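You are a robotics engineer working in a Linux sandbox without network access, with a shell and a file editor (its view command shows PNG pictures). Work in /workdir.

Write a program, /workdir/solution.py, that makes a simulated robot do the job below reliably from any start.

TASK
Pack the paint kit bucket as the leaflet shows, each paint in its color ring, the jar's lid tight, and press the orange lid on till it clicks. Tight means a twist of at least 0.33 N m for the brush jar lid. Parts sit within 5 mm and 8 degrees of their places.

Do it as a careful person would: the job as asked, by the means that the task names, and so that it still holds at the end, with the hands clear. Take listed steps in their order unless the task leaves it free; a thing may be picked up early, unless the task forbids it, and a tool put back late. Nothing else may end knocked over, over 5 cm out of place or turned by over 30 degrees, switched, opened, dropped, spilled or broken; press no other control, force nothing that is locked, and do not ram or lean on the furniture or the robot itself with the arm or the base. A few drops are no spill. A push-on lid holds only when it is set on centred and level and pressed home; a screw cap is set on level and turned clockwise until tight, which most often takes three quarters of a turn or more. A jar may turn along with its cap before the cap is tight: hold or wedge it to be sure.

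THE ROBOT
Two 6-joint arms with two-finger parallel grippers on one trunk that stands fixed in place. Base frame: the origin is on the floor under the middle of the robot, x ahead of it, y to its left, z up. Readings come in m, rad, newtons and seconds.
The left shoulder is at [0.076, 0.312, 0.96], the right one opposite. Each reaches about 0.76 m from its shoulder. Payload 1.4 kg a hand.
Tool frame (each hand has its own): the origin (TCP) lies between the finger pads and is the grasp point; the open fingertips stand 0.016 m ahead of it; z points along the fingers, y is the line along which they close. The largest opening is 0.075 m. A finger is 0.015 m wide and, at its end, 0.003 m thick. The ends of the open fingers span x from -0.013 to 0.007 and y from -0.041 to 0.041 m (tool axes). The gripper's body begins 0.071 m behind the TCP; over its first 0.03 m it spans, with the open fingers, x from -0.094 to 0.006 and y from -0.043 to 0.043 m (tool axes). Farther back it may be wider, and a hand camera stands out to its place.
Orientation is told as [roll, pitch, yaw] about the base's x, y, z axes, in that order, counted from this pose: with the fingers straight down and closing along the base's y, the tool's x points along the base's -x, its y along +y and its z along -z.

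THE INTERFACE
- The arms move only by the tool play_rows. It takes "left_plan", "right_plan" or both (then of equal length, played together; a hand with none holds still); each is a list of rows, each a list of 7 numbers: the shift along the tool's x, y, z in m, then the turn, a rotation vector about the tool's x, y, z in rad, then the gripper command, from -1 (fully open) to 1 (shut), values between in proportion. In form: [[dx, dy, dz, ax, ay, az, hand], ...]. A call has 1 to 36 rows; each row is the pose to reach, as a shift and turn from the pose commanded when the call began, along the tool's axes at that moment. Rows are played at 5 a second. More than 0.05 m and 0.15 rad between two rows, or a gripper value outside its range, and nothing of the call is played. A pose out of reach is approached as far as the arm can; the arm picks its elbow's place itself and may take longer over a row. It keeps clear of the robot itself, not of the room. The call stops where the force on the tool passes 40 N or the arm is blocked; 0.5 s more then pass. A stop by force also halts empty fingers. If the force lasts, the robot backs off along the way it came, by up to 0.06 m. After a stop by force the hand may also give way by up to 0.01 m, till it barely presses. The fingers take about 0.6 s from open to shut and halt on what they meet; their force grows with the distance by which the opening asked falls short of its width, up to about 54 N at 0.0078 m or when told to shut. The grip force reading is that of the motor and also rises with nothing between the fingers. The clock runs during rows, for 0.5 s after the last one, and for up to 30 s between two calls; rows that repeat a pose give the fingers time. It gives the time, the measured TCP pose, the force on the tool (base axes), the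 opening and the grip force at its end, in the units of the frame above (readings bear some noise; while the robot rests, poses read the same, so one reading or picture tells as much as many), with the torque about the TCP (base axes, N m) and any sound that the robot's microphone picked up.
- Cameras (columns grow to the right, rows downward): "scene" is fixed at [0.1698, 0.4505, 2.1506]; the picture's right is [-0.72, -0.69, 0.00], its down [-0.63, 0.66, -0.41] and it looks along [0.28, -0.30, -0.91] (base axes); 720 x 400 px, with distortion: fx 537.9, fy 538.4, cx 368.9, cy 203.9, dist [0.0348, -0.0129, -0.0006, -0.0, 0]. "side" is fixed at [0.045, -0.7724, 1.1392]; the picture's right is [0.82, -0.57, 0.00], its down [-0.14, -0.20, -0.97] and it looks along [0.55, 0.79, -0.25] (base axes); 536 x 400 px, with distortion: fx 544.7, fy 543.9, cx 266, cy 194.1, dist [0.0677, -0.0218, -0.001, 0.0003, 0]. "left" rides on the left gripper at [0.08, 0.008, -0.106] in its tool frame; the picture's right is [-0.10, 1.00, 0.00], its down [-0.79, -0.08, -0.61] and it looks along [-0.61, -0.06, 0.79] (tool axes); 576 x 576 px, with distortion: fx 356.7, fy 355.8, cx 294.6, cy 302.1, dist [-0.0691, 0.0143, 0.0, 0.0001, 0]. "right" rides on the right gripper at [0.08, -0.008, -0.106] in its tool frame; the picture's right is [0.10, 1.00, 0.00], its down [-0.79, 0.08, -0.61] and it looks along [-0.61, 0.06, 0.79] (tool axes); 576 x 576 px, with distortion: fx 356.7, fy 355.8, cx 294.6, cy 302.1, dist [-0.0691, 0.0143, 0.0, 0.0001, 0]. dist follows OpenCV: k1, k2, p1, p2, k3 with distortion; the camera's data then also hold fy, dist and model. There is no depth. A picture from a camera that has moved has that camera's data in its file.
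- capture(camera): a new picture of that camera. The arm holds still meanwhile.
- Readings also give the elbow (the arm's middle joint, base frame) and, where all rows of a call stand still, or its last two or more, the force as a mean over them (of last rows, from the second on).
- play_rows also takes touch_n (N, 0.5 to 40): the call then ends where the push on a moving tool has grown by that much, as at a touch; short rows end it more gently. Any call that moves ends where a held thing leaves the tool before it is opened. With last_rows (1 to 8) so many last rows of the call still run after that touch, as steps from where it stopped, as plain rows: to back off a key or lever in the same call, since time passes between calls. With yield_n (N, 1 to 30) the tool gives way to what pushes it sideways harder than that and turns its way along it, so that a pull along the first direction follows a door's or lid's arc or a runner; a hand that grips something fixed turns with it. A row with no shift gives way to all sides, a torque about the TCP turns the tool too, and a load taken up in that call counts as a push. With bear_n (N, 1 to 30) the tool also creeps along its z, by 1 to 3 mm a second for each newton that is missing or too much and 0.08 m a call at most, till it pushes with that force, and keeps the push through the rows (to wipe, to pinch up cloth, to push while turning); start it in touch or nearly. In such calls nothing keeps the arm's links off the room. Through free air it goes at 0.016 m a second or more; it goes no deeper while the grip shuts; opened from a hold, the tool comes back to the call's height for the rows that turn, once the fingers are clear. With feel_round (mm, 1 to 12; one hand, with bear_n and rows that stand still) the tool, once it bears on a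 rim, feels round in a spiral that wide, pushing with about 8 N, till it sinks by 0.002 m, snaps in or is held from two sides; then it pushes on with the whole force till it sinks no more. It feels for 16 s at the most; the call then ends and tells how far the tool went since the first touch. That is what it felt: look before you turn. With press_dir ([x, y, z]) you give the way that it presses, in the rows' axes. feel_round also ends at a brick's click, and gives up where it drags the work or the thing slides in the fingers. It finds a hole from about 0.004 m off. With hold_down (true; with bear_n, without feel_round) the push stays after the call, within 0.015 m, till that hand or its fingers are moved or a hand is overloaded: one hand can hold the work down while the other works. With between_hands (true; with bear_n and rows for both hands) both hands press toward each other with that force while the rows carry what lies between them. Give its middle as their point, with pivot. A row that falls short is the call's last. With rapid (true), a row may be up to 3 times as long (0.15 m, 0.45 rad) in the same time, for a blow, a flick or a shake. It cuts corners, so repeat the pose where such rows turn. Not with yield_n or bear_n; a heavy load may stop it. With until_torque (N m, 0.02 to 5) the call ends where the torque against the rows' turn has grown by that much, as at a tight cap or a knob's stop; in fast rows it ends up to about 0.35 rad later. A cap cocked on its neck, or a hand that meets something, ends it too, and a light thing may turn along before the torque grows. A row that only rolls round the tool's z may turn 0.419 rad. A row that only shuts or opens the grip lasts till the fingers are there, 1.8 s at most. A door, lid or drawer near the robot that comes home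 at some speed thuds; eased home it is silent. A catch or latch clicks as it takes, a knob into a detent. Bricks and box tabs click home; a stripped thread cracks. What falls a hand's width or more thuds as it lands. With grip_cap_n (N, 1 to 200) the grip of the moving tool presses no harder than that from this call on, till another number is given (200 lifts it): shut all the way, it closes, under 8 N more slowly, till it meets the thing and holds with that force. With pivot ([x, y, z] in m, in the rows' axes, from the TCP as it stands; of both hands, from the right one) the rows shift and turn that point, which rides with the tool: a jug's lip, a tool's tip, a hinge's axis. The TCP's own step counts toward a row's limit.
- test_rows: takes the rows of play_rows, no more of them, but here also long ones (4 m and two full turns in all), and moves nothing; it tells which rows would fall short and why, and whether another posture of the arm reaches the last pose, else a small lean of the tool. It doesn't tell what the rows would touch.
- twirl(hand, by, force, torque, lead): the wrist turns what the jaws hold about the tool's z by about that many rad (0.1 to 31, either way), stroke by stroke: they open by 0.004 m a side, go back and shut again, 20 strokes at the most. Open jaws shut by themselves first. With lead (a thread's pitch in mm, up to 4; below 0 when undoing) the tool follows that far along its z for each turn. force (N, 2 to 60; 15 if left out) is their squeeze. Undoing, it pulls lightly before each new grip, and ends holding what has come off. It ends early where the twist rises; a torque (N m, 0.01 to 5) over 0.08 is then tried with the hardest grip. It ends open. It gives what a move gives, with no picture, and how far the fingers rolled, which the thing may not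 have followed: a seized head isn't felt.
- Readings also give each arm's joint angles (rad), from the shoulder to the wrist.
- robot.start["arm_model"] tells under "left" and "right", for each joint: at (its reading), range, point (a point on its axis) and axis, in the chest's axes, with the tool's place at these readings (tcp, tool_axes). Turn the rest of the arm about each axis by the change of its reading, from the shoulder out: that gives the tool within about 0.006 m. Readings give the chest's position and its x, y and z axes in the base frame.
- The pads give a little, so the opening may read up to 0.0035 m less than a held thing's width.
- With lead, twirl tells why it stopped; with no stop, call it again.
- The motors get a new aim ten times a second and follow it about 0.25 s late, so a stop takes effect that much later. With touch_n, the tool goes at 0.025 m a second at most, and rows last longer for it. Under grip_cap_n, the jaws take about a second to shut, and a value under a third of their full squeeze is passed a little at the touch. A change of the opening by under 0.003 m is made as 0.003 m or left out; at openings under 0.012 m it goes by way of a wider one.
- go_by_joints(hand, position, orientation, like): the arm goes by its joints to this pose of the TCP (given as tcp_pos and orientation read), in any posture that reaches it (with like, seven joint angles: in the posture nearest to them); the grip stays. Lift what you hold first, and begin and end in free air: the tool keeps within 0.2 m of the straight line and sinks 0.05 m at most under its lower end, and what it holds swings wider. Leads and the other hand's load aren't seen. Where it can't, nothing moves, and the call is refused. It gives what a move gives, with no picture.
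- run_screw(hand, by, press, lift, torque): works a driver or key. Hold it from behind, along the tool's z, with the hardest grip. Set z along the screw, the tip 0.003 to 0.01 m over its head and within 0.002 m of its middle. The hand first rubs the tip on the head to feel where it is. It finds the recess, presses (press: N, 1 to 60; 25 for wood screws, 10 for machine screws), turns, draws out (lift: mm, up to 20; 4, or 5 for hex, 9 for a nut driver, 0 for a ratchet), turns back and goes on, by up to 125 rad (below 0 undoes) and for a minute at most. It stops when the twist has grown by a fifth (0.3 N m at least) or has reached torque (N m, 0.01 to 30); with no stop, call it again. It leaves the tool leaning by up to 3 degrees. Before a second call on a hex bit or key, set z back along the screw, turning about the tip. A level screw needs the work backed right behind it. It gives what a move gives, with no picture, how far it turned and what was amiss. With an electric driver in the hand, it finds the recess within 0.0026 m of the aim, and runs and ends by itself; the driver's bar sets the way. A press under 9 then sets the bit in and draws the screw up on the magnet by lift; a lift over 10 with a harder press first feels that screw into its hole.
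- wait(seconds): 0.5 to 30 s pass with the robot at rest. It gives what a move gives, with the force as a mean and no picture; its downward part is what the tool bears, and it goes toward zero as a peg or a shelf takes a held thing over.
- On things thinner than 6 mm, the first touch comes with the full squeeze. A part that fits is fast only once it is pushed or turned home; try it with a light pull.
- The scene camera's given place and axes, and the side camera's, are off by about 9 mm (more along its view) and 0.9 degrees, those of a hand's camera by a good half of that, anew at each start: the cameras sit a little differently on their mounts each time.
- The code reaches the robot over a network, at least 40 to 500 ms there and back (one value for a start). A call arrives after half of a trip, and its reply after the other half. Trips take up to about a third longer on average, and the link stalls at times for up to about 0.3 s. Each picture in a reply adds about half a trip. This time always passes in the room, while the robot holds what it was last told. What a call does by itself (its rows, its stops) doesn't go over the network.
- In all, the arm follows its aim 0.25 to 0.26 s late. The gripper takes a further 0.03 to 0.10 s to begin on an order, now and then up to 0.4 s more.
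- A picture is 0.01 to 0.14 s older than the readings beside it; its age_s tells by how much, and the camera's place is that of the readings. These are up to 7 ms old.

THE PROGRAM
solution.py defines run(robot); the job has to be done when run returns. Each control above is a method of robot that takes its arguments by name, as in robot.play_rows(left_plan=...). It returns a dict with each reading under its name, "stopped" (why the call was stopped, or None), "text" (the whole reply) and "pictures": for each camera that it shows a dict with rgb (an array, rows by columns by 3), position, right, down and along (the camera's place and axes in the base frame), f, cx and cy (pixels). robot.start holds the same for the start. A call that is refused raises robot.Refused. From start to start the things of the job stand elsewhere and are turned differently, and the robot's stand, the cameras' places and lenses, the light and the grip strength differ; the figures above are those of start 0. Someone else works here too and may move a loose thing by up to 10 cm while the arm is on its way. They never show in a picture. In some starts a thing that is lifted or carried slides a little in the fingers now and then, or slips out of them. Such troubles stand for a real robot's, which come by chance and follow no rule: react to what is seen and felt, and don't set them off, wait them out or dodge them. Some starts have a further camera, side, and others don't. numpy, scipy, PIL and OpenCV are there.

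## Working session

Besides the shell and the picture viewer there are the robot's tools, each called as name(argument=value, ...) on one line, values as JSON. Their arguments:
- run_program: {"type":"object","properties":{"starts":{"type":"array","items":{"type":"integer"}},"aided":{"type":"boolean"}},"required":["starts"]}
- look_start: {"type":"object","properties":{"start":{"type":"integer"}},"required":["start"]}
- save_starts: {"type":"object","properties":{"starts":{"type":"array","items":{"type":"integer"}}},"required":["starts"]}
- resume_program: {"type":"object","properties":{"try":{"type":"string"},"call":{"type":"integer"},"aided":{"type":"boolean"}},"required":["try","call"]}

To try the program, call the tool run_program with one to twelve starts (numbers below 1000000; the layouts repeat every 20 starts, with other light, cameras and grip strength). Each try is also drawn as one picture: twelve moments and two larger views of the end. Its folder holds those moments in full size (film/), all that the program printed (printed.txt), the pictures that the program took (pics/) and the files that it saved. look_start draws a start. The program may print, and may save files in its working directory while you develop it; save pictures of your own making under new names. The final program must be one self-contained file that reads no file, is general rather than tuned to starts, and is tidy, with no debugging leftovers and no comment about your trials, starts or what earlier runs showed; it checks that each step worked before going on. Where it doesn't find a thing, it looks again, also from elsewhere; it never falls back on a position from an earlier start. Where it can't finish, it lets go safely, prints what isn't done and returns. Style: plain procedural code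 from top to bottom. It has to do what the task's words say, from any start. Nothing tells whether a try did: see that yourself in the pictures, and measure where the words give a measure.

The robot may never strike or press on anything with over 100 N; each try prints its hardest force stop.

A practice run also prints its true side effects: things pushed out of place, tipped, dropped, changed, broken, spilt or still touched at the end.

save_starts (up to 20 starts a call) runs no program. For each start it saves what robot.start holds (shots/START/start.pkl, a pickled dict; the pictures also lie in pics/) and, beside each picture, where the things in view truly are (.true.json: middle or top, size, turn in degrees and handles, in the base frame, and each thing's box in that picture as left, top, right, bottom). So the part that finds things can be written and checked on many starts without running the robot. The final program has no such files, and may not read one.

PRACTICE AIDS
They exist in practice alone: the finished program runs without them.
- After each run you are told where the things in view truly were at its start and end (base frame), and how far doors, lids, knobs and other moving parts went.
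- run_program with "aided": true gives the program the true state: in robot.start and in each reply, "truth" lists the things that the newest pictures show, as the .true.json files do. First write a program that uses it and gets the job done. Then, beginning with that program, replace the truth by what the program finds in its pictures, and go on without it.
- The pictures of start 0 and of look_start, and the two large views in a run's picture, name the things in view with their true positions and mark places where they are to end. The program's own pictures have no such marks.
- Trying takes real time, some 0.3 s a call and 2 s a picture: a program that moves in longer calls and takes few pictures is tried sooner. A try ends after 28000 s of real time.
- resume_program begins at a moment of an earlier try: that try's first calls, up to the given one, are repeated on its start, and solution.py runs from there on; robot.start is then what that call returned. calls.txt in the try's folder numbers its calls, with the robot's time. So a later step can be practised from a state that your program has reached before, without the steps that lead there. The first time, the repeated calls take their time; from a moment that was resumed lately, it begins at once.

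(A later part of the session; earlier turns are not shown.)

run_program(starts=[66,69,70,71,72,73,74,75,76,77,78,79], aided=false)

```text
start 66: the program ran to its end; ended at 1908 s after 903 calls; force stops 0; side effects: none; picture: runs/058_start66/film.png
truly, at the start (base frame, m): paint caddy middle [0.505, -0.29, 0.791], turned -90.0 degrees; travel paint middle [0.455, 0.253, 0.79], turned -16.0 degrees; travel paint middle [0.525, 0.385, 0.79], turned 95.0 degrees; travel paint middle [0.455, 0.385, 0.79], turned -90.0 degrees; travel paint middle [0.525, 0.253, 0.79], turned 169.0 degrees; travel paint middle [0.455, 0.187, 0.79], turned 21.0 degrees; travel paint middle [0.455, 0.319, 0.79], turned -53.0 degrees; varnish bottle middle [0.525, 0.319, 0.79], turned -10.0 degrees; brush jar middle [0.525, 0.187, 0.787], turned -90.0 degrees; brush tray middle [0.68, -0.295, 0.766], turned -90.0 degrees; short foam brush middle [0.445, -0.01, 0.757], turned -90.0 degrees; sponge dauber middle [0.45, -0.14, 0.764], turned -90.0 degrees; short foam brush middle [0.5, -0.01, 0.757], turned -90.0 degrees; sponge dauber middle [0.515, -0.14, 0.764], turned -90.0 degrees; brush jar lid middle [0.455, 0.13, 0.757], turned -90.0 degrees; paint kit lid middle [0.665, 0.285, 0.768], turned -90.0 degrees
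truly, at the end (base frame, m): paint caddy middle [0.451, -0.035, 0.795], turned -93.0 degrees; travel paint middle [0.417, 0.037, 0.798], turned -104.0 degrees; travel paint middle [0.413, -0.009, 0.798], turned -12.0 degrees; travel paint middle [0.411, -0.055, 0.798], turned 159.0 degrees; travel paint middle [0.493, 0.03, 0.798], turned 176.0 degrees; travel paint middle [0.492, -0.014, 0.798], turned -7.0 degrees; travel paint middle [0.487, -0.06, 0.798], turned -102.0 degrees; varnish bottle middle [0.483, -0.106, 0.798], turned -60.0 degrees; brush jar middle [0.412, -0.1, 0.795], turned 154.0 degrees; brush tray middle [0.451, -0.035, 0.864], turned -93.0 degrees; short foam brush middle [0.497, -0.039, 0.859], turned -94.0 degrees; sponge dauber middle [0.454, 0.033, 0.866], turned 177.0 degrees; short foam brush middle [0.405, -0.033, 0.859], turned -93.0 degrees; sponge dauber middle [0.446, -0.101, 0.866], turned -12.0 degrees; brush jar lid middle [0.412, -0.1, 0.829], turned 33.0 degrees; paint kit lid middle [0.452, -0.035, 0.893], turned -93.0 degrees
the jar's lid is tight: 0.62 N m
[903 1908s] END real 2659

start 69: the program ran to its end; ended at 1702 s after 873 calls; force stops 0; side effects: none; picture: runs/058_start69/film.png
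truly, at the start (base frame, m): paint caddy middle [0.505, -0.29, 0.791], turned -90.0 degrees; travel paint middle [0.455, 0.253, 0.79], turned -16.0 degrees; travel paint middle [0.525, 0.385, 0.79], turned 95.0 degrees; travel paint middle [0.455, 0.385, 0.79], turned -90.0 degrees; travel paint middle [0.525, 0.253, 0.79], turned 169.0 degrees; travel paint middle [0.455, 0.187, 0.79], turned 21.0 degrees; travel paint middle [0.455, 0.319, 0.79], turned -53.0 degrees; varnish bottle middle [0.525, 0.319, 0.79], turned -10.0 degrees; brush jar middle [0.525, 0.187, 0.787], turned -90.0 degrees; brush tray middle [0.68, -0.295, 0.766], turned -90.0 degrees; short foam brush middle [0.445, -0.01, 0.757], turned -90.0 degrees; sponge dauber middle [0.45, -0.14, 0.764], turned -90.0 degrees; short foam brush middle [0.5, -0.01, 0.757], turned -90.0 degrees; sponge dauber middle [0.515, -0.14, 0.764], turned -90.0 degrees; brush jar lid middle [0.455, 0.13, 0.757], turned -90.0 degrees; paint kit lid middle [0.665, 0.285, 0.768], turned -90.0 degrees
truly, at the end (base frame, m): paint caddy middle [0.466, -0.029, 0.795], turned -93.0 degrees; travel paint middle [0.43, 0.043, 0.798], turned -70.0 degrees; travel paint middle [0.427, -0.003, 0.798], turned 168.0 degrees; travel paint middle [0.425, -0.048, 0.798], turned 165.0 degrees; travel paint middle [0.507, 0.039, 0.798], turned -179.0 degrees; travel paint middle [0.505, -0.007, 0.798], turned -16.0 degrees; travel paint middle [0.503, -0.053, 0.798], turned -104.0 degrees; varnish bottle middle [0.5, -0.097, 0.798], turned -58.0 degrees; brush jar middle [0.426, -0.095, 0.795], turned -135.0 degrees; brush tray middle [0.467, -0.028, 0.864], turned -93.0 degrees; short foam brush middle [0.421, -0.026, 0.859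], turned -93.0 degrees; sponge dauber middle [0.471, 0.039, 0.866], turned 119.0 degrees; short foam brush middle [0.512, -0.032, 0.859], turned -93.0 degrees; sponge dauber middle [0.463, -0.096, 0.866], turned 174.0 degrees; brush jar lid middle [0.426, -0.095, 0.828], turned -11.0 degrees; paint kit lid middle [0.467, -0.029, 0.893], turned -93.0 degrees
the jar's lid is tight: 0.77 N m
[873 1702s] END real 2597

start 70: the program ran to its end; ended at 1864 s after 915 calls; force stops 0; side effects: none; picture: runs/058_start70/film.png
truly, at the start (base frame, m): paint caddy middle [0.505, -0.29, 0.791], turned -90.0 degrees; travel paint middle [0.455, 0.253, 0.79], turned -16.0 degrees; travel paint middle [0.525, 0.385, 0.79], turned 95.0 degrees; travel paint middle [0.455, 0.385, 0.79], turned -90.0 degrees; travel paint middle [0.525, 0.253, 0.79], turned 169.0 degrees; travel paint middle [0.455, 0.187, 0.79], turned 21.0 degrees; travel paint middle [0.455, 0.319, 0.79], turned -53.0 degrees; varnish bottle middle [0.525, 0.319, 0.79], turned -10.0 degrees; brush jar middle [0.525, 0.187, 0.787], turned -90.0 degrees; brush tray middle [0.68, -0.295, 0.766], turned -90.0 degrees; short foam brush middle [0.445, -0.01, 0.757], turned -90.0 degrees; sponge dauber middle [0.45, -0.14, 0.764], turned -90.0 degrees; short foam brush middle [0.5, -0.01, 0.757], turned -90.0 degrees; sponge dauber middle [0.515, -0.14, 0.764], turned -90.0 degrees; brush jar lid middle [0.455, 0.13, 0.757], turned -90.0 degrees; paint kit lid middle [0.665, 0.285, 0.768], turned -90.0 degrees
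truly, at the end (base frame, m): paint caddy middle [0.45, -0.02, 0.795], turned -95.0 degrees; travel paint middle [0.416, 0.053, 0.798], turned -71.0 degrees; travel paint middle [0.411, 0.007, 0.798], turned -130.0 degrees; travel paint middle [0.409, -0.038, 0.798], turned 157.0 degrees; travel paint middle [0.493, 0.046, 0.798], turned -178.0 degrees; travel paint middle [0.49, 0.0, 0.798], turned -12.0 degrees; travel paint middle [0.486, -0.045, 0.798], turned -106.0 degrees; varnish bottle middle [0.482, -0.091, 0.798], turned -97.0 degrees; brush jar middle [0.408, -0.086, 0.795], turned -165.0 degrees; brush tray middle [0.45, -0.019, 0.864], turned -94.0 degrees; short foam brush middle [0.402, -0.016, 0.859], turned -94.0 degrees; sponge dauber middle [0.454, 0.049, 0.866], turned -88.0 degrees; short foam brush middle [0.496, -0.024, 0.859], turned -94.0 degrees; sponge dauber middle [0.444, -0.086, 0.866], turned -177.0 degrees; brush jar lid middle [0.408, -0.086, 0.828], turned -78.0 degrees; paint kit lid middle [0.45, -0.019, 0.893], turned -94.0 degrees
the jar's lid is tight: 0.62 N m
[915 1864s] END real 2669

start 71: the program ran to its end; ended at 1539 s after 774 calls; force stops 0; side effects: none; picture: runs/058_start71/film.png
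truly, at the start (base frame, m): paint caddy middle [0.505, -0.29, 0.791], turned -90.0 degrees; travel paint middle [0.455, 0.253, 0.79], turned -16.0 degrees; travel paint middle [0.525, 0.385, 0.79], turned 95.0 degrees; travel paint middle [0.455, 0.385, 0.79], turned -90.0 degrees; travel paint middle [0.525, 0.253, 0.79], turned 169.0 degrees; travel paint middle [0.455, 0.187, 0.79], turned 21.0 degrees; travel paint middle [0.455, 0.319, 0.79], turned -53.0 degrees; varnish bottle middle [0.525, 0.319, 0.79], turned -10.0 degrees; brush jar middle [0.525, 0.187, 0.787], turned -90.0 degrees; brush tray middle [0.68, -0.295, 0.766], turned -90.0 degrees; short foam brush middle [0.445, -0.01, 0.757], turned -90.0 degrees; sponge dauber middle [0.45, -0.14, 0.764], turned -90.0 degrees; short foam brush middle [0.5, -0.01, 0.757], turned -90.0 degrees; sponge dauber middle [0.515, -0.14, 0.764], turned -90.0 degrees; brush jar lid middle [0.455, 0.13, 0.757], turned -90.0 degrees; paint kit lid middle [0.665, 0.285, 0.768], turned -90.0 degrees
truly, at the end (base frame, m): paint caddy middle [0.47, -0.028, 0.795], turned -92.0 degrees; travel paint middle [0.432, 0.043, 0.798], turned -107.0 degrees; travel paint middle [0.431, -0.003, 0.798], turned -16.0 degrees; travel paint middle [0.429, -0.049, 0.798], turned 167.0 degrees; travel paint middle [0.51, 0.038, 0.798], turned -175.0 degrees; travel paint middle [0.509, -0.007, 0.798], turned -13.0 degrees; travel paint middle [0.507, -0.052, 0.798], turned -97.0 degrees; varnish bottle middle [0.505, -0.098, 0.798], turned -62.0 degrees; brush jar middle [0.43, -0.096, 0.795], turned -155.0 degrees; brush tray middle [0.47, -0.028, 0.864], turned -92.0 degrees; short foam brush middle [0.515, -0.031, 0.859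], turned -93.0 degrees; sponge dauber middle [0.472, 0.039, 0.866], turned 102.0 degrees; short foam brush middle [0.424, -0.029, 0.859], turned -92.0 degrees; sponge dauber middle [0.466, -0.094, 0.866], turned 24.0 degrees; brush jar lid middle [0.43, -0.096, 0.829], turned -178.0 degrees; paint kit lid middle [0.471, -0.028, 0.893], turned -92.0 degrees
the jar's lid is tight: 0.61 N m
[774 1539s] END real 2287

start 72: the program ran to its end; ended at 1650 s after 821 calls; force stops 0; side effects: none; picture: runs/058_start72/film.png
truly, at the start (base frame, m): paint caddy middle [0.505, -0.29, 0.791], turned -90.0 degrees; travel paint middle [0.455, 0.253, 0.79], turned -16.0 degrees; travel paint middle [0.525, 0.385, 0.79], turned 95.0 degrees; travel paint middle [0.455, 0.385, 0.79], turned -90.0 degrees; travel paint middle [0.525, 0.253, 0.79], turned 169.0 degrees; travel paint middle [0.455, 0.187, 0.79], turned 21.0 degrees; travel paint middle [0.455, 0.319, 0.79], turned -53.0 degrees; varnish bottle middle [0.525, 0.319, 0.79], turned -10.0 degrees; brush jar middle [0.525, 0.187, 0.787], turned -90.0 degrees; brush tray middle [0.68, -0.295, 0.766], turned -90.0 degrees; short foam brush middle [0.445, -0.01, 0.757], turned -90.0 degrees; sponge dauber middle [0.45, -0.14, 0.764], turned -90.0 degrees; short foam brush middle [0.5, -0.01, 0.757], turned -90.0 degrees; sponge dauber middle [0.515, -0.14, 0.764], turned -90.0 degrees; brush jar lid middle [0.455, 0.13, 0.757], turned -90.0 degrees; paint kit lid middle [0.665, 0.285, 0.768], turned -90.0 degrees
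truly, at the end (base frame, m): paint caddy middle [0.468, -0.026, 0.795], turned -90.0 degrees; travel paint middle [0.428, 0.044, 0.798], turned -104.0 degrees; travel paint middle [0.428, -0.002, 0.798], turned -14.0 degrees; travel paint middle [0.43, -0.048, 0.798], turned 172.0 degrees; travel paint middle [0.506, 0.042, 0.798], turned -177.0 degrees; travel paint middle [0.506, -0.003, 0.798], turned -11.0 degrees; travel paint middle [0.506, -0.048, 0.798], turned -93.0 degrees; varnish bottle middle [0.505, -0.093, 0.798], turned -52.0 degrees; brush jar middle [0.432, -0.095, 0.795], turned -178.0 degrees; brush tray middle [0.467, -0.025, 0.864], turned -90.0 degrees; short foam brush middle [0.422, -0.025, 0.859], turned -89.0 degrees; sponge dauber middle [0.467, -0.092, 0.866], turned 104.0 degrees; short foam brush middle [0.513, -0.027, 0.859], turned -89.0 degrees; sponge dauber middle [0.465, 0.041, 0.866], turned -47.0 degrees; brush jar lid middle [0.432, -0.095, 0.828], turned 58.0 degrees; paint kit lid middle [0.468, -0.026, 0.893], turned -90.0 degrees
trying again, as the brush 1 could not be brought to its place
the jar's lid is tight: 0.61 N m
[821 1650s] END real 2419

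start 73: the program ran to its end; ended at 1771 s after 814 calls; force stops 0; side effects: none; picture: runs/058_start73/film.png
truly, at the start (base frame, m): paint caddy middle [0.505, -0.29, 0.791], turned -90.0 degrees; travel paint middle [0.455, 0.253, 0.79], turned -16.0 degrees; travel paint middle [0.525, 0.385, 0.79], turned 95.0 degrees; travel paint middle [0.455, 0.385, 0.79], turned -90.0 degrees; travel paint middle [0.525, 0.253, 0.79], turned 169.0 degrees; travel paint middle [0.455, 0.187, 0.79], turned 21.0 degrees; travel paint middle [0.455, 0.319, 0.79], turned -53.0 degrees; varnish bottle middle [0.525, 0.319, 0.79], turned -10.0 degrees; brush jar middle [0.525, 0.187, 0.787], turned -90.0 degrees; brush tray middle [0.68, -0.295, 0.766], turned -90.0 degrees; short foam brush middle [0.445, -0.01, 0.757], turned -90.0 degrees; sponge dauber middle [0.45, -0.14, 0.764], turned -90.0 degrees; short foam brush middle [0.5, -0.01, 0.757], turned -90.0 degrees; sponge dauber middle [0.515, -0.14, 0.764], turned -90.0 degrees; brush jar lid middle [0.455, 0.13, 0.757], turned -90.0 degrees; paint kit lid middle [0.665, 0.285, 0.768], turned -90.0 degrees
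truly, at the end (base frame, m): paint caddy middle [0.471, -0.031, 0.795], turned -91.0 degrees; travel paint middle [0.432, 0.039, 0.798], turned 62.0 degrees; travel paint middle [0.432, -0.006, 0.798], turned -9.0 degrees; travel paint middle [0.431, -0.052, 0.798], turned 173.0 degrees; travel paint middle [0.51, 0.038, 0.798], turned -170.0 degrees; travel paint middle [0.51, -0.008, 0.798], turned -4.0 degrees; travel paint middle [0.509, -0.053, 0.798], turned -115.0 degrees; varnish bottle middle [0.508, -0.098, 0.798], turned -86.0 degrees; brush jar middle [0.434, -0.097, 0.795], turned -151.0 degrees; brush tray middle [0.472, -0.03, 0.864], turned -90.0 degrees; short foam brush middle [0.425, -0.03, 0.859], turned -90.0 degrees; sponge dauber middle [0.471, 0.037, 0.866], turned -112.0 degrees; short foam brush middle [0.517, -0.032, 0.859], turned -89.0 degrees; sponge dauber middle [0.47, -0.095, 0.866], turned -86.0 degrees; brush jar lid middle [0.434, -0.097, 0.829], turned -38.0 degrees; paint kit lid middle [0.472, -0.029, 0.893], turned -90.0 degrees
the jar's lid is tight: 0.64 N m
[814 1771s] END real 2448

start 74: the program ran to its end; ended at 1847 s after 845 calls; force stops 0; side effects: none; picture: runs/058_start74/film.png
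truly, at the start (base frame, m): paint caddy middle [0.505, -0.29, 0.791], turned -90.0 degrees; travel paint middle [0.455, 0.253, 0.79], turned -16.0 degrees; travel paint middle [0.525, 0.385, 0.79], turned 95.0 degrees; travel paint middle [0.455, 0.385, 0.79], turned -90.0 degrees; travel paint middle [0.525, 0.253, 0.79], turned 169.0 degrees; travel paint middle [0.455, 0.187, 0.79], turned 21.0 degrees; travel paint middle [0.455, 0.319, 0.79], turned -53.0 degrees; varnish bottle middle [0.525, 0.319, 0.79], turned -10.0 degrees; brush jar middle [0.525, 0.187, 0.787], turned -90.0 degrees; brush tray middle [0.68, -0.295, 0.766], turned -90.0 degrees; short foam brush middle [0.445, -0.01, 0.757], turned -90.0 degrees; sponge dauber middle [0.45, -0.14, 0.764], turned -90.0 degrees; short foam brush middle [0.5, -0.01, 0.757], turned -90.0 degrees; sponge dauber middle [0.515, -0.14, 0.764], turned -90.0 degrees; brush jar lid middle [0.455, 0.13, 0.757], turned -90.0 degrees; paint kit lid middle [0.665, 0.285, 0.768], turned -90.0 degrees
truly, at the end (base frame, m): paint caddy middle [0.454, -0.031, 0.795], turned -96.0 degrees; travel paint middle [0.421, 0.042, 0.798], turned -64.0 degrees; travel paint middle [0.416, -0.004, 0.798], turned -166.0 degrees; travel paint middle [0.413, -0.049, 0.798], turned 163.0 degrees; travel paint middle [0.499, 0.034, 0.798], turned -180.0 degrees; travel paint middle [0.494, -0.011, 0.798], turned -17.0 degrees; travel paint middle [0.489, -0.056, 0.798], turned -107.0 degrees; varnish bottle middle [0.485, -0.103, 0.798], turned -65.0 degrees; brush jar middle [0.411, -0.096, 0.795], turned -166.0 degrees; brush tray middle [0.454, -0.029, 0.864], turned -95.0 degrees; short foam brush middle [0.499, -0.034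, 0.859], turned -95.0 degrees; sponge dauber middle [0.46, 0.038, 0.866], turned 112.0 degrees; short foam brush middle [0.408, -0.027, 0.859], turned -95.0 degrees; sponge dauber middle [0.446, -0.096, 0.866], turned -34.0 degrees; brush jar lid middle [0.411, -0.096, 0.828], turned -13.0 degrees; paint kit lid middle [0.455, -0.03, 0.893], turned -95.0 degrees
the jar's lid is tight: 0.60 N m
[845 1846s] END real 2645

start 75: the program ran to its end; ended at 2337 s after 1172 calls; force stops 0; side effects: none; picture: runs/058_start75/film.png
truly, at the start (base frame, m): paint caddy middle [0.505, -0.29, 0.791], turned -90.0 degrees; travel paint middle [0.455, 0.253, 0.79], turned -16.0 degrees; travel paint middle [0.525, 0.385, 0.79], turned 95.0 degrees; travel paint middle [0.455, 0.385, 0.79], turned -90.0 degrees; travel paint middle [0.525, 0.253, 0.79], turned 169.0 degrees; travel paint middle [0.455, 0.187, 0.79], turned 21.0 degrees; travel paint middle [0.455, 0.319, 0.79], turned -53.0 degrees; varnish bottle middle [0.525, 0.319, 0.79], turned -10.0 degrees; brush jar middle [0.525, 0.187, 0.787], turned -90.0 degrees; brush tray middle [0.68, -0.295, 0.766], turned -90.0 degrees; short foam brush middle [0.445, -0.01, 0.757], turned -90.0 degrees; sponge dauber middle [0.45, -0.14, 0.764], turned -90.0 degrees; short foam brush middle [0.5, -0.01, 0.757], turned -90.0 degrees; sponge dauber middle [0.515, -0.14, 0.764], turned -90.0 degrees; brush jar lid middle [0.455, 0.13, 0.757], turned -90.0 degrees; paint kit lid middle [0.665, 0.285, 0.768], turned -90.0 degrees
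truly, at the end (base frame, m): paint caddy middle [0.469, -0.032, 0.795], turned -94.0 degrees; travel paint middle [0.434, 0.04, 0.798], turned -70.0 degrees; travel paint middle [0.431, -0.006, 0.798], turned -167.0 degrees; travel paint middle [0.429, -0.051, 0.798], turned 163.0 degrees; travel paint middle [0.512, 0.033, 0.798], turned 177.0 degrees; travel paint middle [0.508, -0.011, 0.798], turned -11.0 degrees; travel paint middle [0.506, -0.058, 0.798], turned -74.0 degrees; varnish bottle middle [0.501, -0.103, 0.798], turned -104.0 degrees; brush jar middle [0.427, -0.098, 0.795], turned -172.0 degrees; brush tray middle [0.47, -0.032, 0.864], turned -93.0 degrees; short foam brush middle [0.515, -0.036, 0.859], turned -93.0 degrees; sponge dauber middle [0.464, -0.098, 0.866], turned -93.0 degrees; short foam brush middle [0.423, -0.032, 0.859], turned -93.0 degrees; sponge dauber middle [0.473, 0.035, 0.866], turned 126.0 degrees; brush jar lid middle [0.427, -0.098, 0.829], turned 158.0 degrees; paint kit lid middle [0.47, -0.032, 0.893], turned -93.0 degrees
the jar's lid is tight: 0.63 N m
[1172 2336s] END real 3339

start 76: the program ran to its end; ended at 1975 s after 979 calls; force stops 0; side effects: none; picture: runs/058_start76/film.png
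truly, at the start (base frame, m): paint caddy middle [0.505, -0.29, 0.791], turned -90.0 degrees; travel paint middle [0.455, 0.253, 0.79], turned -16.0 degrees; travel paint middle [0.525, 0.385, 0.79], turned 95.0 degrees; travel paint middle [0.455, 0.385, 0.79], turned -90.0 degrees; travel paint middle [0.525, 0.253, 0.79], turned 169.0 degrees; travel paint middle [0.455, 0.187, 0.79], turned 21.0 degrees; travel paint middle [0.455, 0.319, 0.79], turned -53.0 degrees; varnish bottle middle [0.525, 0.319, 0.79], turned -10.0 degrees; brush jar middle [0.525, 0.187, 0.787], turned -90.0 degrees; brush tray middle [0.68, -0.295, 0.766], turned -90.0 degrees; short foam brush middle [0.445, -0.01, 0.757], turned -90.0 degrees; sponge dauber middle [0.45, -0.14, 0.764], turned -90.0 degrees; short foam brush middle [0.5, -0.01, 0.757], turned -90.0 degrees; sponge dauber middle [0.515, -0.14, 0.764], turned -90.0 degrees; brush jar lid middle [0.455, 0.13, 0.757], turned -90.0 degrees; paint kit lid middle [0.665, 0.285, 0.768], turned -90.0 degrees
truly, at the end (base frame, m): paint caddy middle [0.468, -0.02, 0.795], turned -89.0 degrees; travel paint middle [0.428, 0.049, 0.798], turned -100.0 degrees; travel paint middle [0.428, 0.003, 0.798], turned -9.0 degrees; travel paint middle [0.429, -0.043, 0.798], turned 174.0 degrees; travel paint middle [0.505, 0.049, 0.798], turned -177.0 degrees; travel paint middle [0.505, 0.003, 0.798], turned -9.0 degrees; travel paint middle [0.506, -0.042, 0.798], turned -97.0 degrees; varnish bottle middle [0.506, -0.087, 0.798], turned -54.0 degrees; brush jar middle [0.432, -0.089, 0.795], turned -179.0 degrees; brush tray middle [0.468, -0.021, 0.864], turned -88.0 degrees; short foam brush middle [0.421, -0.025, 0.859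], turned -88.0 degrees; sponge dauber middle [0.469, -0.087, 0.866], turned -91.0 degrees; short foam brush middle [0.513, -0.021, 0.859], turned -88.0 degrees; sponge dauber middle [0.464, 0.044, 0.866], turned 87.0 degrees; brush jar lid middle [0.432, -0.089, 0.828], turned -175.0 degrees; paint kit lid middle [0.468, -0.02, 0.893], turned -88.0 degrees
the jar's lid is tight: 0.61 N m
[979 1975s] END real 2880

start 77: the program ran to its end; ended at 1736 s after 807 calls; force stops 0; side effects: none; picture: runs/058_start77/film.png
truly, at the start (base frame, m): paint caddy middle [0.505, -0.29, 0.791], turned -90.0 degrees; travel paint middle [0.455, 0.253, 0.79], turned -16.0 degrees; travel paint middle [0.525, 0.385, 0.79], turned 95.0 degrees; travel paint middle [0.455, 0.385, 0.79], turned -90.0 degrees; travel paint middle [0.525, 0.253, 0.79], turned 169.0 degrees; travel paint middle [0.455, 0.187, 0.79], turned 21.0 degrees; travel paint middle [0.455, 0.319, 0.79], turned -53.0 degrees; varnish bottle middle [0.525, 0.319, 0.79], turned -10.0 degrees; brush jar middle [0.525, 0.187, 0.787], turned -90.0 degrees; brush tray middle [0.68, -0.295, 0.766], turned -90.0 degrees; short foam brush middle [0.445, -0.01, 0.757], turned -90.0 degrees; sponge dauber middle [0.45, -0.14, 0.764], turned -90.0 degrees; short foam brush middle [0.5, -0.01, 0.757], turned -90.0 degrees; sponge dauber middle [0.515, -0.14, 0.764], turned -90.0 degrees; brush jar lid middle [0.455, 0.13, 0.757], turned -90.0 degrees; paint kit lid middle [0.665, 0.285, 0.768], turned -90.0 degrees
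truly, at the end (base frame, m): paint caddy middle [0.471, -0.034, 0.795], turned -90.0 degrees; travel paint middle [0.43, 0.036, 0.798], turned -104.0 degrees; travel paint middle [0.431, -0.01, 0.798], turned -9.0 degrees; travel paint middle [0.431, -0.056, 0.798], turned 178.0 degrees; travel paint middle [0.508, 0.035, 0.798], turned 172.0 degrees; travel paint middle [0.508, -0.01, 0.798], turned -8.0 degrees; travel paint middle [0.509, -0.056, 0.798], turned -98.0 degrees; varnish bottle middle [0.508, -0.102, 0.798], turned -69.0 degrees; brush jar middle [0.435, -0.102, 0.795], turned 173.0 degrees; brush tray middle [0.471, -0.034, 0.864], turned -89.0 degrees; short foam brush middle [0.517, -0.033, 0.859], turned -89.0 degrees; sponge dauber middle [0.471, -0.101, 0.866], turned -60.0 degrees; short foam brush middle [0.425, -0.037, 0.859], turned -89.0 degrees; sponge dauber middle [0.47, 0.03, 0.866], turned 34.0 degrees; brush jar lid middle [0.435, -0.102, 0.829], turned 109.0 degrees; paint kit lid middle [0.471, -0.034, 0.893], turned -89.0 degrees
the jar's lid is tight: 0.61 N m
[807 1736s] END real 2442

start 78: the program ran to its end; ended at 1043 s after 458 calls; force stops 0; side effects: none; picture: runs/058_start78/film.png
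truly, at the start (base frame, m): paint caddy middle [0.505, -0.29, 0.791], turned -90.0 degrees; travel paint middle [0.455, 0.253, 0.79], turned -16.0 degrees; travel paint middle [0.525, 0.385, 0.79], turned 95.0 degrees; travel paint middle [0.455, 0.385, 0.79], turned -90.0 degrees; travel paint middle [0.525, 0.253, 0.79], turned 169.0 degrees; travel paint middle [0.455, 0.187, 0.79], turned 21.0 degrees; travel paint middle [0.455, 0.319, 0.79], turned -53.0 degrees; varnish bottle middle [0.525, 0.319, 0.79], turned -10.0 degrees; brush jar middle [0.525, 0.187, 0.787], turned -90.0 degrees; brush tray middle [0.68, -0.295, 0.766], turned -90.0 degrees; short foam brush middle [0.445, -0.01, 0.757], turned -90.0 degrees; sponge dauber middle [0.45, -0.14, 0.764], turned -90.0 degrees; short foam brush middle [0.5, -0.01, 0.757], turned -90.0 degrees; sponge dauber middle [0.515, -0.14, 0.764], turned -90.0 degrees; brush jar lid middle [0.455, 0.13, 0.757], turned -90.0 degrees; paint kit lid middle [0.665, 0.285, 0.768], turned -90.0 degrees
truly, at the end (base frame, m): paint caddy middle [0.458, -0.037, 0.795], turned -89.0 degrees; travel paint middle [0.455, 0.253, 0.79], turned -16.0 degrees; travel paint middle [0.525, 0.385, 0.79], turned 95.0 degrees; travel paint middle [0.455, 0.385, 0.79], turned -90.0 degrees; travel paint middle [0.525, 0.253, 0.79], turned 169.0 degrees; travel paint middle [0.455, 0.187, 0.79], turned 21.0 degrees; travel paint middle [0.455, 0.319, 0.79], turned -53.0 degrees; varnish bottle middle [0.525, 0.319, 0.79], turned -10.0 degrees; brush jar middle [0.423, -0.104, 0.795], turned 175.0 degrees; brush tray middle [0.68, -0.295, 0.766], turned -90.0 degrees; short foam brush middle [0.411, -0.326, 0.757], turned -90.0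 degrees; sponge dauber middle [0.573, -0.432, 0.764], turned -123.0 degrees; short foam brush middle [0.459, -0.429, 0.757], turned 180.0 degrees; sponge dauber middle [0.408, -0.229, 0.764], turned 91.0 degrees; brush jar lid middle [0.416, -0.181, 0.757], turned -163.0 degrees; paint kit lid middle [0.665, 0.285, 0.768], turned -90.0 degrees
trying again, as the cap could not be brought to its place
trying again, as the cap could not be brought to its place
e RuntimeError(f"the {name} could not be brought to its place")
RuntimeError: the cap could not be brought to its place

[458 1043s] END real 1476

start 79: the program ran to its end; ended at 2293 s after 1162 calls; force stops 0; side effects: none; picture: runs/058_start79/film.png
truly, at the start (base frame, m): paint caddy middle [0.505, -0.29, 0.791], turned -90.0 degrees; travel paint middle [0.455, 0.253, 0.79], turned -16.0 degrees; travel paint middle [0.525, 0.385, 0.79], turned 95.0 degrees; travel paint middle [0.455, 0.385, 0.79], turned -90.0 degrees; travel paint middle [0.525, 0.253, 0.79], turned 169.0 degrees; travel paint middle [0.455, 0.187, 0.79], turned 21.0 degrees; travel paint middle [0.455, 0.319, 0.79], turned -53.0 degrees; varnish bottle middle [0.525, 0.319, 0.79], turned -10.0 degrees; brush jar middle [0.525, 0.187, 0.787], turned -90.0 degrees; brush tray middle [0.68, -0.295, 0.766], turned -90.0 degrees; short foam brush middle [0.445, -0.01, 0.757], turned -90.0 degrees; sponge dauber middle [0.45, -0.14, 0.764], turned -90.0 degrees; short foam brush middle [0.5, -0.01, 0.757], turned -90.0 degrees; sponge dauber middle [0.515, -0.14, 0.764], turned -90.0 degrees; brush jar lid middle [0.455, 0.13, 0.757], turned -90.0 degrees; paint kit lid middle [0.665, 0.285, 0.768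], turned -90.0 degrees
truly, at the end (base frame, m): paint caddy middle [0.464, -0.028, 0.795], turned -91.0 degrees; travel paint middle [0.425, 0.042, 0.798], turned -101.0 degrees; travel paint middle [0.424, -0.005, 0.798], turned -156.0 degrees; travel paint middle [0.424, -0.05, 0.798], turned 168.0 degrees; travel paint middle [0.503, 0.039, 0.798], turned -175.0 degrees; travel paint middle [0.502, -0.006, 0.798], turned 0.0 degrees; travel paint middle [0.501, -0.051, 0.798], turned -100.0 degrees; varnish bottle middle [0.501, -0.097, 0.798], turned -85.0 degrees; brush jar middle [0.427, -0.096, 0.795], turned -163.0 degrees; brush tray middle [0.464, -0.029, 0.864], turned -90.0 degrees; short foam brush middle [0.417, -0.029, 0.859], turned -90.0 degrees; sponge dauber middle [0.463, 0.038, 0.866], turned -86.0 degrees; short foam brush middle [0.512, -0.03, 0.859], turned -88.0 degrees; sponge dauber middle [0.463, -0.096, 0.866], turned 34.0 degrees; brush jar lid middle [0.427, -0.096, 0.828], turned -8.0 degrees; paint kit lid middle [0.465, -0.029, 0.893], turned -91.0 degrees
the jar's lid is tight: 0.61 N m
[1162 2292s] END real 3373
```

```bash
cd /workdir; ./sm 58 78; ./sm 58 75; ./sm 58 79; ./sm 58 72 | head -8
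```

```text
#### /workdir/runs/058_start78

0 brush 1 [11] R21/92 ->(458 -426) v 
1 brush 2 [43] R0/90 ->(414 -320) v 
2 cap [65] R30/73 ->(420 -175) v 
3 dauber 1 [86] R0/-90 ->(414 -223) v 
4 dauber 2 [107] R15/17 ->(575 -428) v 
13 bucket [132] L37/0 ->(455 -30) v 
14 caddy [157] R30/90 v 
15 jar [181] L37/-10 v 
16 cap [212] R10/-90 TAKE-FAIL[216] hunt cap R9/-90 TAKE-FAIL[224] hunt cap R3/-90 TAKE-FAIL[232] hunt cap R3/-90 TAKE-FAIL[240] hunt cap R4/-90 TAKE-FAIL[248] hunt cap R5/-90 TAKE-FAIL[256] hunt cap R5/-90 TAKE-FAIL[264] hunt cap R4/-90 TAKE-FAIL[272] hunt cap R5/-90 TAKE-FAIL[280] hunt cap R4/-90 TAKE-FAIL[288] hunt bucket hunt cap R2/-90 TAKE-FAIL[300] hunt cap R3/-90 TAKE-FAIL[308] hunt cap R4/-90 TAKE-FAIL[316] hunt cap R4/-90 TAKE-FAIL[324] hunt cap R4/-90 TAKE-FAIL[332] hunt cap R5/-90 TAKE-FAIL[340] hunt cap R4/-91 TAKE-FAIL[348] hunt cap R5/-91 TAKE-FAIL[356] hunt cap R4/-91 TAKE-FAIL[364] hunt cap R4/-91 TAKE-FAIL[372] hunt bucket hunt cap R2/-91 TAKE-FAIL[384] hunt cap R3/-91 TAKE-FAIL[392] hunt cap R4/-91 TAKE-FAIL[400] hunt cap R4/-92 TAKE-FAIL[408] hunt cap R4/-92 TAKE-FAIL[416] hunt cap R4/-92 TAKE-FAIL[424] hunt cap R4/-92 TAKE-FAIL[432] hunt cap R4/-92 TAKE-FAIL[440] hunt cap R5/-92 TAKE-FAIL[448] hunt cap R4/-92 TAKE-FAIL[456] END real 1476 
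RuntimeError: the cap could not be brought to its place
#### /workdir/runs/058_start75

0 brush 1 [11] R8/90 ->(459 -430) v 
1 brush 2 [39] R21/91 ->(417 -238) v 
2 cap [70] R30/70 ->(422 -394) v 
3 dauber 1 [96] R0/-89 TAKE-FAIL[100] hunt dauber 1 NOTE found_anew dauber 1 by [ 74.  -34.1   0.1] R22/-1 ->(419 131) v 
4 dauber 2 [129] R22/1 ->(579 -433) v 
13 bucket [152] L37/-0 ->(455 -30) NOTE slid bucket by [ 3.4  0.4 -8.4] v 
14 caddy [178] R30/90 v 
15 jar [210] L37/-11 v 
16 cap [242] R0/-90 v screw_on regrip regrip tighten xv 
17 varnish [406] L37/14 v 
18 yellow [444] L22/-1 v 
19 orange [472] L0/-57 v 
20 red [500] L0/4 xxxxxv 
21 purple [573] L22/-5 {play_rows {} stopped in row 7 (left hand): the held thing left the tool; the commanded p} SET-FAIL[584] NOTE LOST purple at [462.4 322.9 134.8] hunt purple NOTE found_anew purple by [20.7  1.8 13.9] L0/4 ->(453 303) v L33/-113 {play_rows {} stopped in row 7 (left hand): the held thing left the tool; the commanded p} SET-FAIL[641] NOTE LOST purple at [464.9 300.6 160.5] hunt purple NOTE found_anew purple by [ 9.  -5.1 -0. ] L18/60 ->(447 329) v L33/-111 xv 
22 blue [723] L22/-4 v 
23 green [752] L22/2 v 
24 tray [779] R45/-1 xxxxxxxxxxSET-FAIL[951] xxv 
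25 brush 1 [1001] R30/0 v 
26 brush 2 [1038] R8/90 v 
27 dauber 1 [1064] L20/30 v 
28 dauber 2 [1091] R22/-0 v 
29 lid [1117] draw_near L37/-89 v {play_rows {} heard: snap} END real 3339 

#### /workdir/runs/058_start79

0 brush 1 [11] R22/87 TAKE-FAIL[14] R21/92 TAKE-FAIL[36] R20/91 TAKE-FAIL[38] R20/88 TAKE-FAIL[62] R19/88 TAKE-FAIL[66] R27/97 ->(414 -250) v 
1 brush 2 [98] R8/90 ->(458 -430) v 
2 cap [122] R30/61 ->(427 -394) v 
3 dauber 1 [145] L30/-31 ->(417 143) v 
4 dauber 2 [169] R0/-78 ->(415 -349) v 
13 bucket [193] L37/1 ->(455 -30) v 
14 caddy [213] R30/90 v 
15 jar [242] L37/-12 v 
16 cap [268] R0/90 xxv screw_on:False hunt cap screw_on regrip regrip tighten v 
17 varnish [468] L37/14 v 
18 yellow [500] L22/-4 v 
19 orange [537] L0/-63 v 
20 red [562] L0/-5 v 
21 purple [593] L30/1 v 
22 blue [620] L22/-7 v 
23 green [657] L22/-3 v 
24 tray [682] R45/1 xxxxxxxxxSET-FAIL[899] xv 
25 brush 1 [938] R21/92 xxxxxv 
26 brush 2 [1023] R8/0 v 
27 dauber 1 [1045] L15/-0 v 
28 dauber 2 [1080] R10/0 v 
29 lid [1109] draw_near L37/-90 v {play_rows {} heard: snap} END real 3373 

#### /workdir/runs/058_start72

0 brush 1 [10] hunt bucket hunt brush 1 R22/90 ->(454 -436) v 
1 brush 2 [37] R21/91 TAKE-FAIL[41] hunt brush 2 NOTE found_anew brush 2 by [-55.8   1.   -0.1] R8/90 ->(413 -327) v 
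2 cap [64] R37/59 ->(587 -424) v 
3 dauber 1 [88] R30/-57 ->(415 138) v 
4 dauber 2 [110] R8/2 ->(415 -173) v 
13 bucket [131] L37/-0 ->(455 -30) v 
```

```bash
cd /workdir; grep -A22 "STEP 16" runs/058_start78/dbg/log.txt | cut -c1-200; head -12 runs/058_start72/dbg/log.txt | cut -c1-220; grep -A60 "STEP 0 " runs/058_start79/dbg/log.txt | cut -c1-200
```

```text
[212] == STEP 16 pack cap real 960
[212] take cap at [ 419.1 -176.5    0.1] right merit 2.7 lean 10 bearing -90
[216]   look 53 r all 0.67 low: | cap 0.00/0
[216] take -> False
[216] hunt cap
[220]   look 54 r all 0.88 low: | cap 0.91/53
[221]   look 55 r all 0.88 low: | cap 0.94/53
[221] hunt -> None
[221] take cap at [ 418.7 -177.2    0.9] right merit 2.7 lean 9 bearing -90
[224]   look 56 r all 0.68 low: | cap 0.00/0
[224] take -> False
[224] hunt cap
[228]   look 57 r all 0.88 low: | cap 0.96/53
[229]   look 58 r all 0.88 low: | cap 0.96/53
[229] hunt -> None
[229] take cap at [ 417.7 -177.6    2.3] right merit 3.0 lean 3 bearing -90
[232]   look 59 r all 0.75 low: | cap 0.00/0
[232] take -> False
[232] hunt cap
[236]   look 60 r all 0.87 low: | cap 0.92/52
[237]   look 61 r all 0.88 low: | cap 0.91/53
[237] hunt -> None
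[237] take cap at [ 417.6 -177.6    2.5] right merit 3.0 lean 3 bearing -90
[1] locate -> ['lid', 'bucket', 'caddy', 'tray']
[3]   look 2 l all 0.73 low:
[5]   look 3 l all 0.80 low:
[8]   look 4 r all 0.91 low:
[10]   look 5 r all 0.93 low:
[10] locate -> []
[10] locate -> ['red', 'cap', 'dauber 1', 'dauber 2', 'orange', 'blue', 'green', 'yellow', 'brush 1', 'purple', 'brush 2', 'jar', 'varnish']
[10] survey mat[597.9  -5.7] lid[675.  284.6] caddy[ 510.7 -292.1] tray[ 686.7 -298.1] bucket[637.4  -7.2] cap[462.8 130.8] brush 1[507.4  -5.6] brush 2[493.7 -11.8] dauber 1[ 521.7 -142. ] dauber 2[ 450.4 -146.2] green[
[10] == STEP 0 clea brush 1 real 427
[11] hunt bucket
[13]   look 6 r all 0.92 low:
[14]   look 7 r all 0.92 low:
[11] == STEP 0 clea brush 1 real 441
[11] take brush 1 at [489.9  -7.3   0. ] right merit 5.5 lean 22 bearing 87
[14]   look 6 r all 0.66 low: | brush 1 0.56/87
[14] take -> False
[14] take brush 1 at [500.6 -10.7  -0.1] right merit 5.1 lean 21 bearing 92
[18]   look 7 r all 0.66 low: | brush 1 0.89/83
[21]   look 8 r all 0.61 low: | brush 1 0.73/94
[25]   look 9 r all 0.66 low: | brush 1 0.80/94
[29]   look 10 r all 0.64 low: | brush 1 0.76/94
[34]   shut 0.0
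[36] take -> False
[36] take brush 1 at [500.4  -7.1  -0.3] right merit 5.1 lean 20 bearing 91
[38]   look 11 r all 0.68 low: | brush 1 0.88/98
[38] take -> False
[38] take brush 1 at [519.3  -5.3  -0.8] right merit 5.1 lean 20 bearing 88
[42]   look 12 r all 0.75 low: | brush 1 0.82/95
[47]   look 13 r all 0.72 low: | brush 1 0.77/93
[51]   look 14 r all 0.74 low: | brush 1 0.80/93
[55]   look 15 r all 0.71 low: | brush 1 0.77/93
[60]   shut 0.0
[62] take -> False
[62] take brush 1 at [519.3  -5.6  -0.8] right merit 5.1 lean 19 bearing 88
[66]   look 16 r all 0.77 low: | brush 1 0.87/99
[66] take -> False
[66] take brush 1 at [532.6  -5.2  -1.5] right merit 4.9 lean 27 bearing 97
[70]   look 17 r all 0.83 low: | brush 1 0.89/81
[75]   look 18 r all 0.62 low: | brush 1 0.69/84
[77]   look 19 r all 0.62 low:brush 20.3/42 | brush 1 0.72/83
[78]   look 20 r all 0.61 low: | brush 1 0.67/83
[83]   shut 14.4
[83] take -> True
[83] set brush 1 w 14.4 on None [ 414.7 -250.3    0. ]
[87]   look 21 r all 0.83 low: | brush 1 0.74/38
[90]   look 22 r all 0.74 low: | brush 1 0.64/44
[93]   look 23 r all 0.74 low: | brush 1 0.59/44
[94]   lower True from [-1.9 -2.1  1.7] to [ 2.9 -1.9  1.9] q2 2.44 drop 0 Fz 0.3->6.3
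[98]   look 24 r all 0.80 low: | brush 1 0.77/74
[98] set_down -> True
[98] == STEP 1 clea brush 2 real 658
[98] take brush 2 at [446.   -7.6   0.1] right merit 5.6 lean 8 bearing 90
[102]   look 25 r all 0.81 low: | brush 2 0.65/103
[105]   look 26 r all 0.73 low: | brush 2 0.67/97
[109]   shut 14.4
[109] take -> True
[109] set brush 2 w 14.4 on None [ 458.1 -430.1    0. ]
[113]   look 27 r all 0.86 low: | brush 2 0.78/40
[117]   look 28 r all 0.85 low: | brush 2 0.78/40
[118]   lower True from [ 1.2  0.2 -2.5] to [ 2.7 -0.2  2. ] q2 1.53 drop 0 Fz 1.1->3.3
[122]   look 29 r all 0.83 low: | brush 2 0.90/85
[122] set_down -> True
[122] == STEP 2 clea cap real 715
[122] take cap at [455.  133.7  -0.1] right merit 4.6 lean 30 bearing 61
[126]   look 30 r all 0.81 low: | cap 0.80/65
[131]   look 31 r all 0.77 low: | cap 0.55/67
[133]   shut 43.6
[133] take -> True
[133] set cap w 43.6 on None [ 427.8 -394.8    0. ]
[137]   look 32 r all 0.81 low:varnish0.4/37 | cap 0.93/46
[140]   look 33 r all 0.72 low: | cap 0.79/38
[141]   lower True from [-1.7  1.7 -1.3] to [-0.4  1.2  0.6] q2 1.70 drop 0 Fz 1.8->4.7
[145]   look 34 r all 0.74 low:red0.1/16 | cap 0.71/56
```

```bash
cd /workdir; for s in 75 79; do sed -n '/STEP 24/,/STEP 25/p' runs/058_start$s/dbg/log.txt | grep -v "look" | cut -c1-150; done; python m.py 58 s=start79 7 8 9 10 11 13 15 16 17 18 19 20 c=4 k=.7
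```

```text
[779] == STEP 24 pack tray real 2357
[779] take tray at [ 686.7 -299.1    0. ] right merit 4.8 lean 45 bearing -1
[789]   shut 55.4
[789] take -> True
[789] set tray w 55.4 on bucket [465.7 -36.4  98.9]
[805]   lower False from [ 0.3  0.3 -0.8] to [ 3.   4.7 34.2] q2 1.66 drop 0 Fz -0.1->4.0
[819]   lower False from [ 0.3 -0.2 -0.5] to [ 1.4  1.4 33.2] q2 1.67 drop 0 Fz -0.2->3.7
[830]   lower False from [-0.1 -0.3  0.7] to [ 4.3  4.9 35.5] q2 1.71 drop 0 Fz 0.0->4.6
[846]   lower False from [-0.2  0.6 -1.1] to [ 4.   5.4 35.1] q2 1.70 drop 0 Fz -0.1->5.7
[870]   lower False from [ 0.4 -0.1 -0.1] to [ 6.1  5.8 35.4] q2 1.70 drop 0 Fz 0.5->4.8
[880]   lower False from [ 0.1 -0.9 -0.2] to [ 3.1  3.1 33.8] q2 1.71 drop 0 Fz -0.3->3.8
[896]   lower False from [0.  0.9 0.9] to [ 4.9  6.3 35.7] q2 1.72 drop 0 Fz -0.2->3.6
[912]   lower False from [0.4 0.2 0.4] to [ 3.2  3.7 34.4] q2 1.71 drop 0 Fz -0.5->5.6
[931]   lower False from [ 0.4 -0.2 -0.3] to [ 3.3  3.8 34.8] q2 1.72 drop 0 Fz 0.2->3.8
[947]   lower False from [ 0.2 -0.3 -0.3] to [ 4.2  3.2 35.2] q2 1.73 drop 0 Fz -0.2->5.2
[951] set_down -> False
[951] set tray w 55.4 on bucket [469.1 -34.2  98.8]
[968]   lower False from [ 0.4 -0.  -1. ] to [ 3.5  3.3 33.8] q2 1.74 drop 0 Fz -0.7->4.4
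[983]   lower False from [ 0.2  0.3 -1.2] to [ 3.   4.7 34.8] q2 1.74 drop 0 Fz -0.7->5.5
[997]   lower True from [-0.7 -0.5 -1.7] to [2.7 3.  1.1] q2 1.79 drop 0 Fz -0.8->4.9
[1001] set_down -> True
[1001] == STEP 25 pack brush 1 real 2951
[682] == STEP 24 pack tray real 2082
[682] take tray at [ 683.3 -293.7   -0.1] right merit 4.8 lean 45 bearing 1
[694]   shut 55.6
[694] take -> True
[694] set tray w 55.6 on bucket [454.1 -35.3  99. ]
[710]   lower False from [-0.5 -0.5 -1.5] to [ 1.3 -2.4 33.1] q2 1.67 drop 0 Fz -0.8->6.3
[734]   lower False from [ 0.7  0.4 -0.6] to [ 7.2  6.3 36.3] q2 1.65 drop 0 Fz 0.0->3.8
[750]   lower False from [-0.8 -0.5 -2. ] to [ 0.7 -1.5 34.2] q2 1.67 drop 0 Fz -0.9->5.5
[774]   lower False from [ 1.   0.3 -0.4] to [ 7.9  5.  36.5] q2 1.65 drop 0 Fz 0.5->5.6
[798]   lower False from [1.6 0.8 3.1] to [ 8.7  6.6 36.4] q2 1.63 drop 0 Fz 0.2->5.3
[813]   lower False from [-0.1 -0.6 -2.1] to [ 1.8 -2.2 33.4] q2 1.66 drop 0 Fz -0.2->3.8
[837]   lower False from [-0.7 -0.6 -3.4] to [ 1.7 -2.1 33.1] q2 1.66 drop 0 Fz 0.5->4.2
[851]   lower False from [ 0.6  0.  -1.2] to [ 8.6  6.2 36.6] q2 1.65 drop 0 Fz 0.2->4.0
[895]   lower False from [ 0.3 -0.6 -0.3] to [ 6.1  4.  35.8] q2 1.64 drop 0 Fz -0.8->5.5
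[899] set_down -> False
[899] set tray w 55.6 on bucket [455.9 -33.9  98.9]
[921]   lower False from [-0.2 -0.2 -1.4] to [ 1.8 -2.1 33.5] q2 1.62 drop 0 Fz 0.1->5.5
[934]   lower True from [ 0.3  0.2 -3.1] to [2.5 1.8 1.8] q2 1.67 drop 0 Fz 0.1->4.5
[938] set_down -> True
[938] == STEP 25 pack brush 1 real 2829
```

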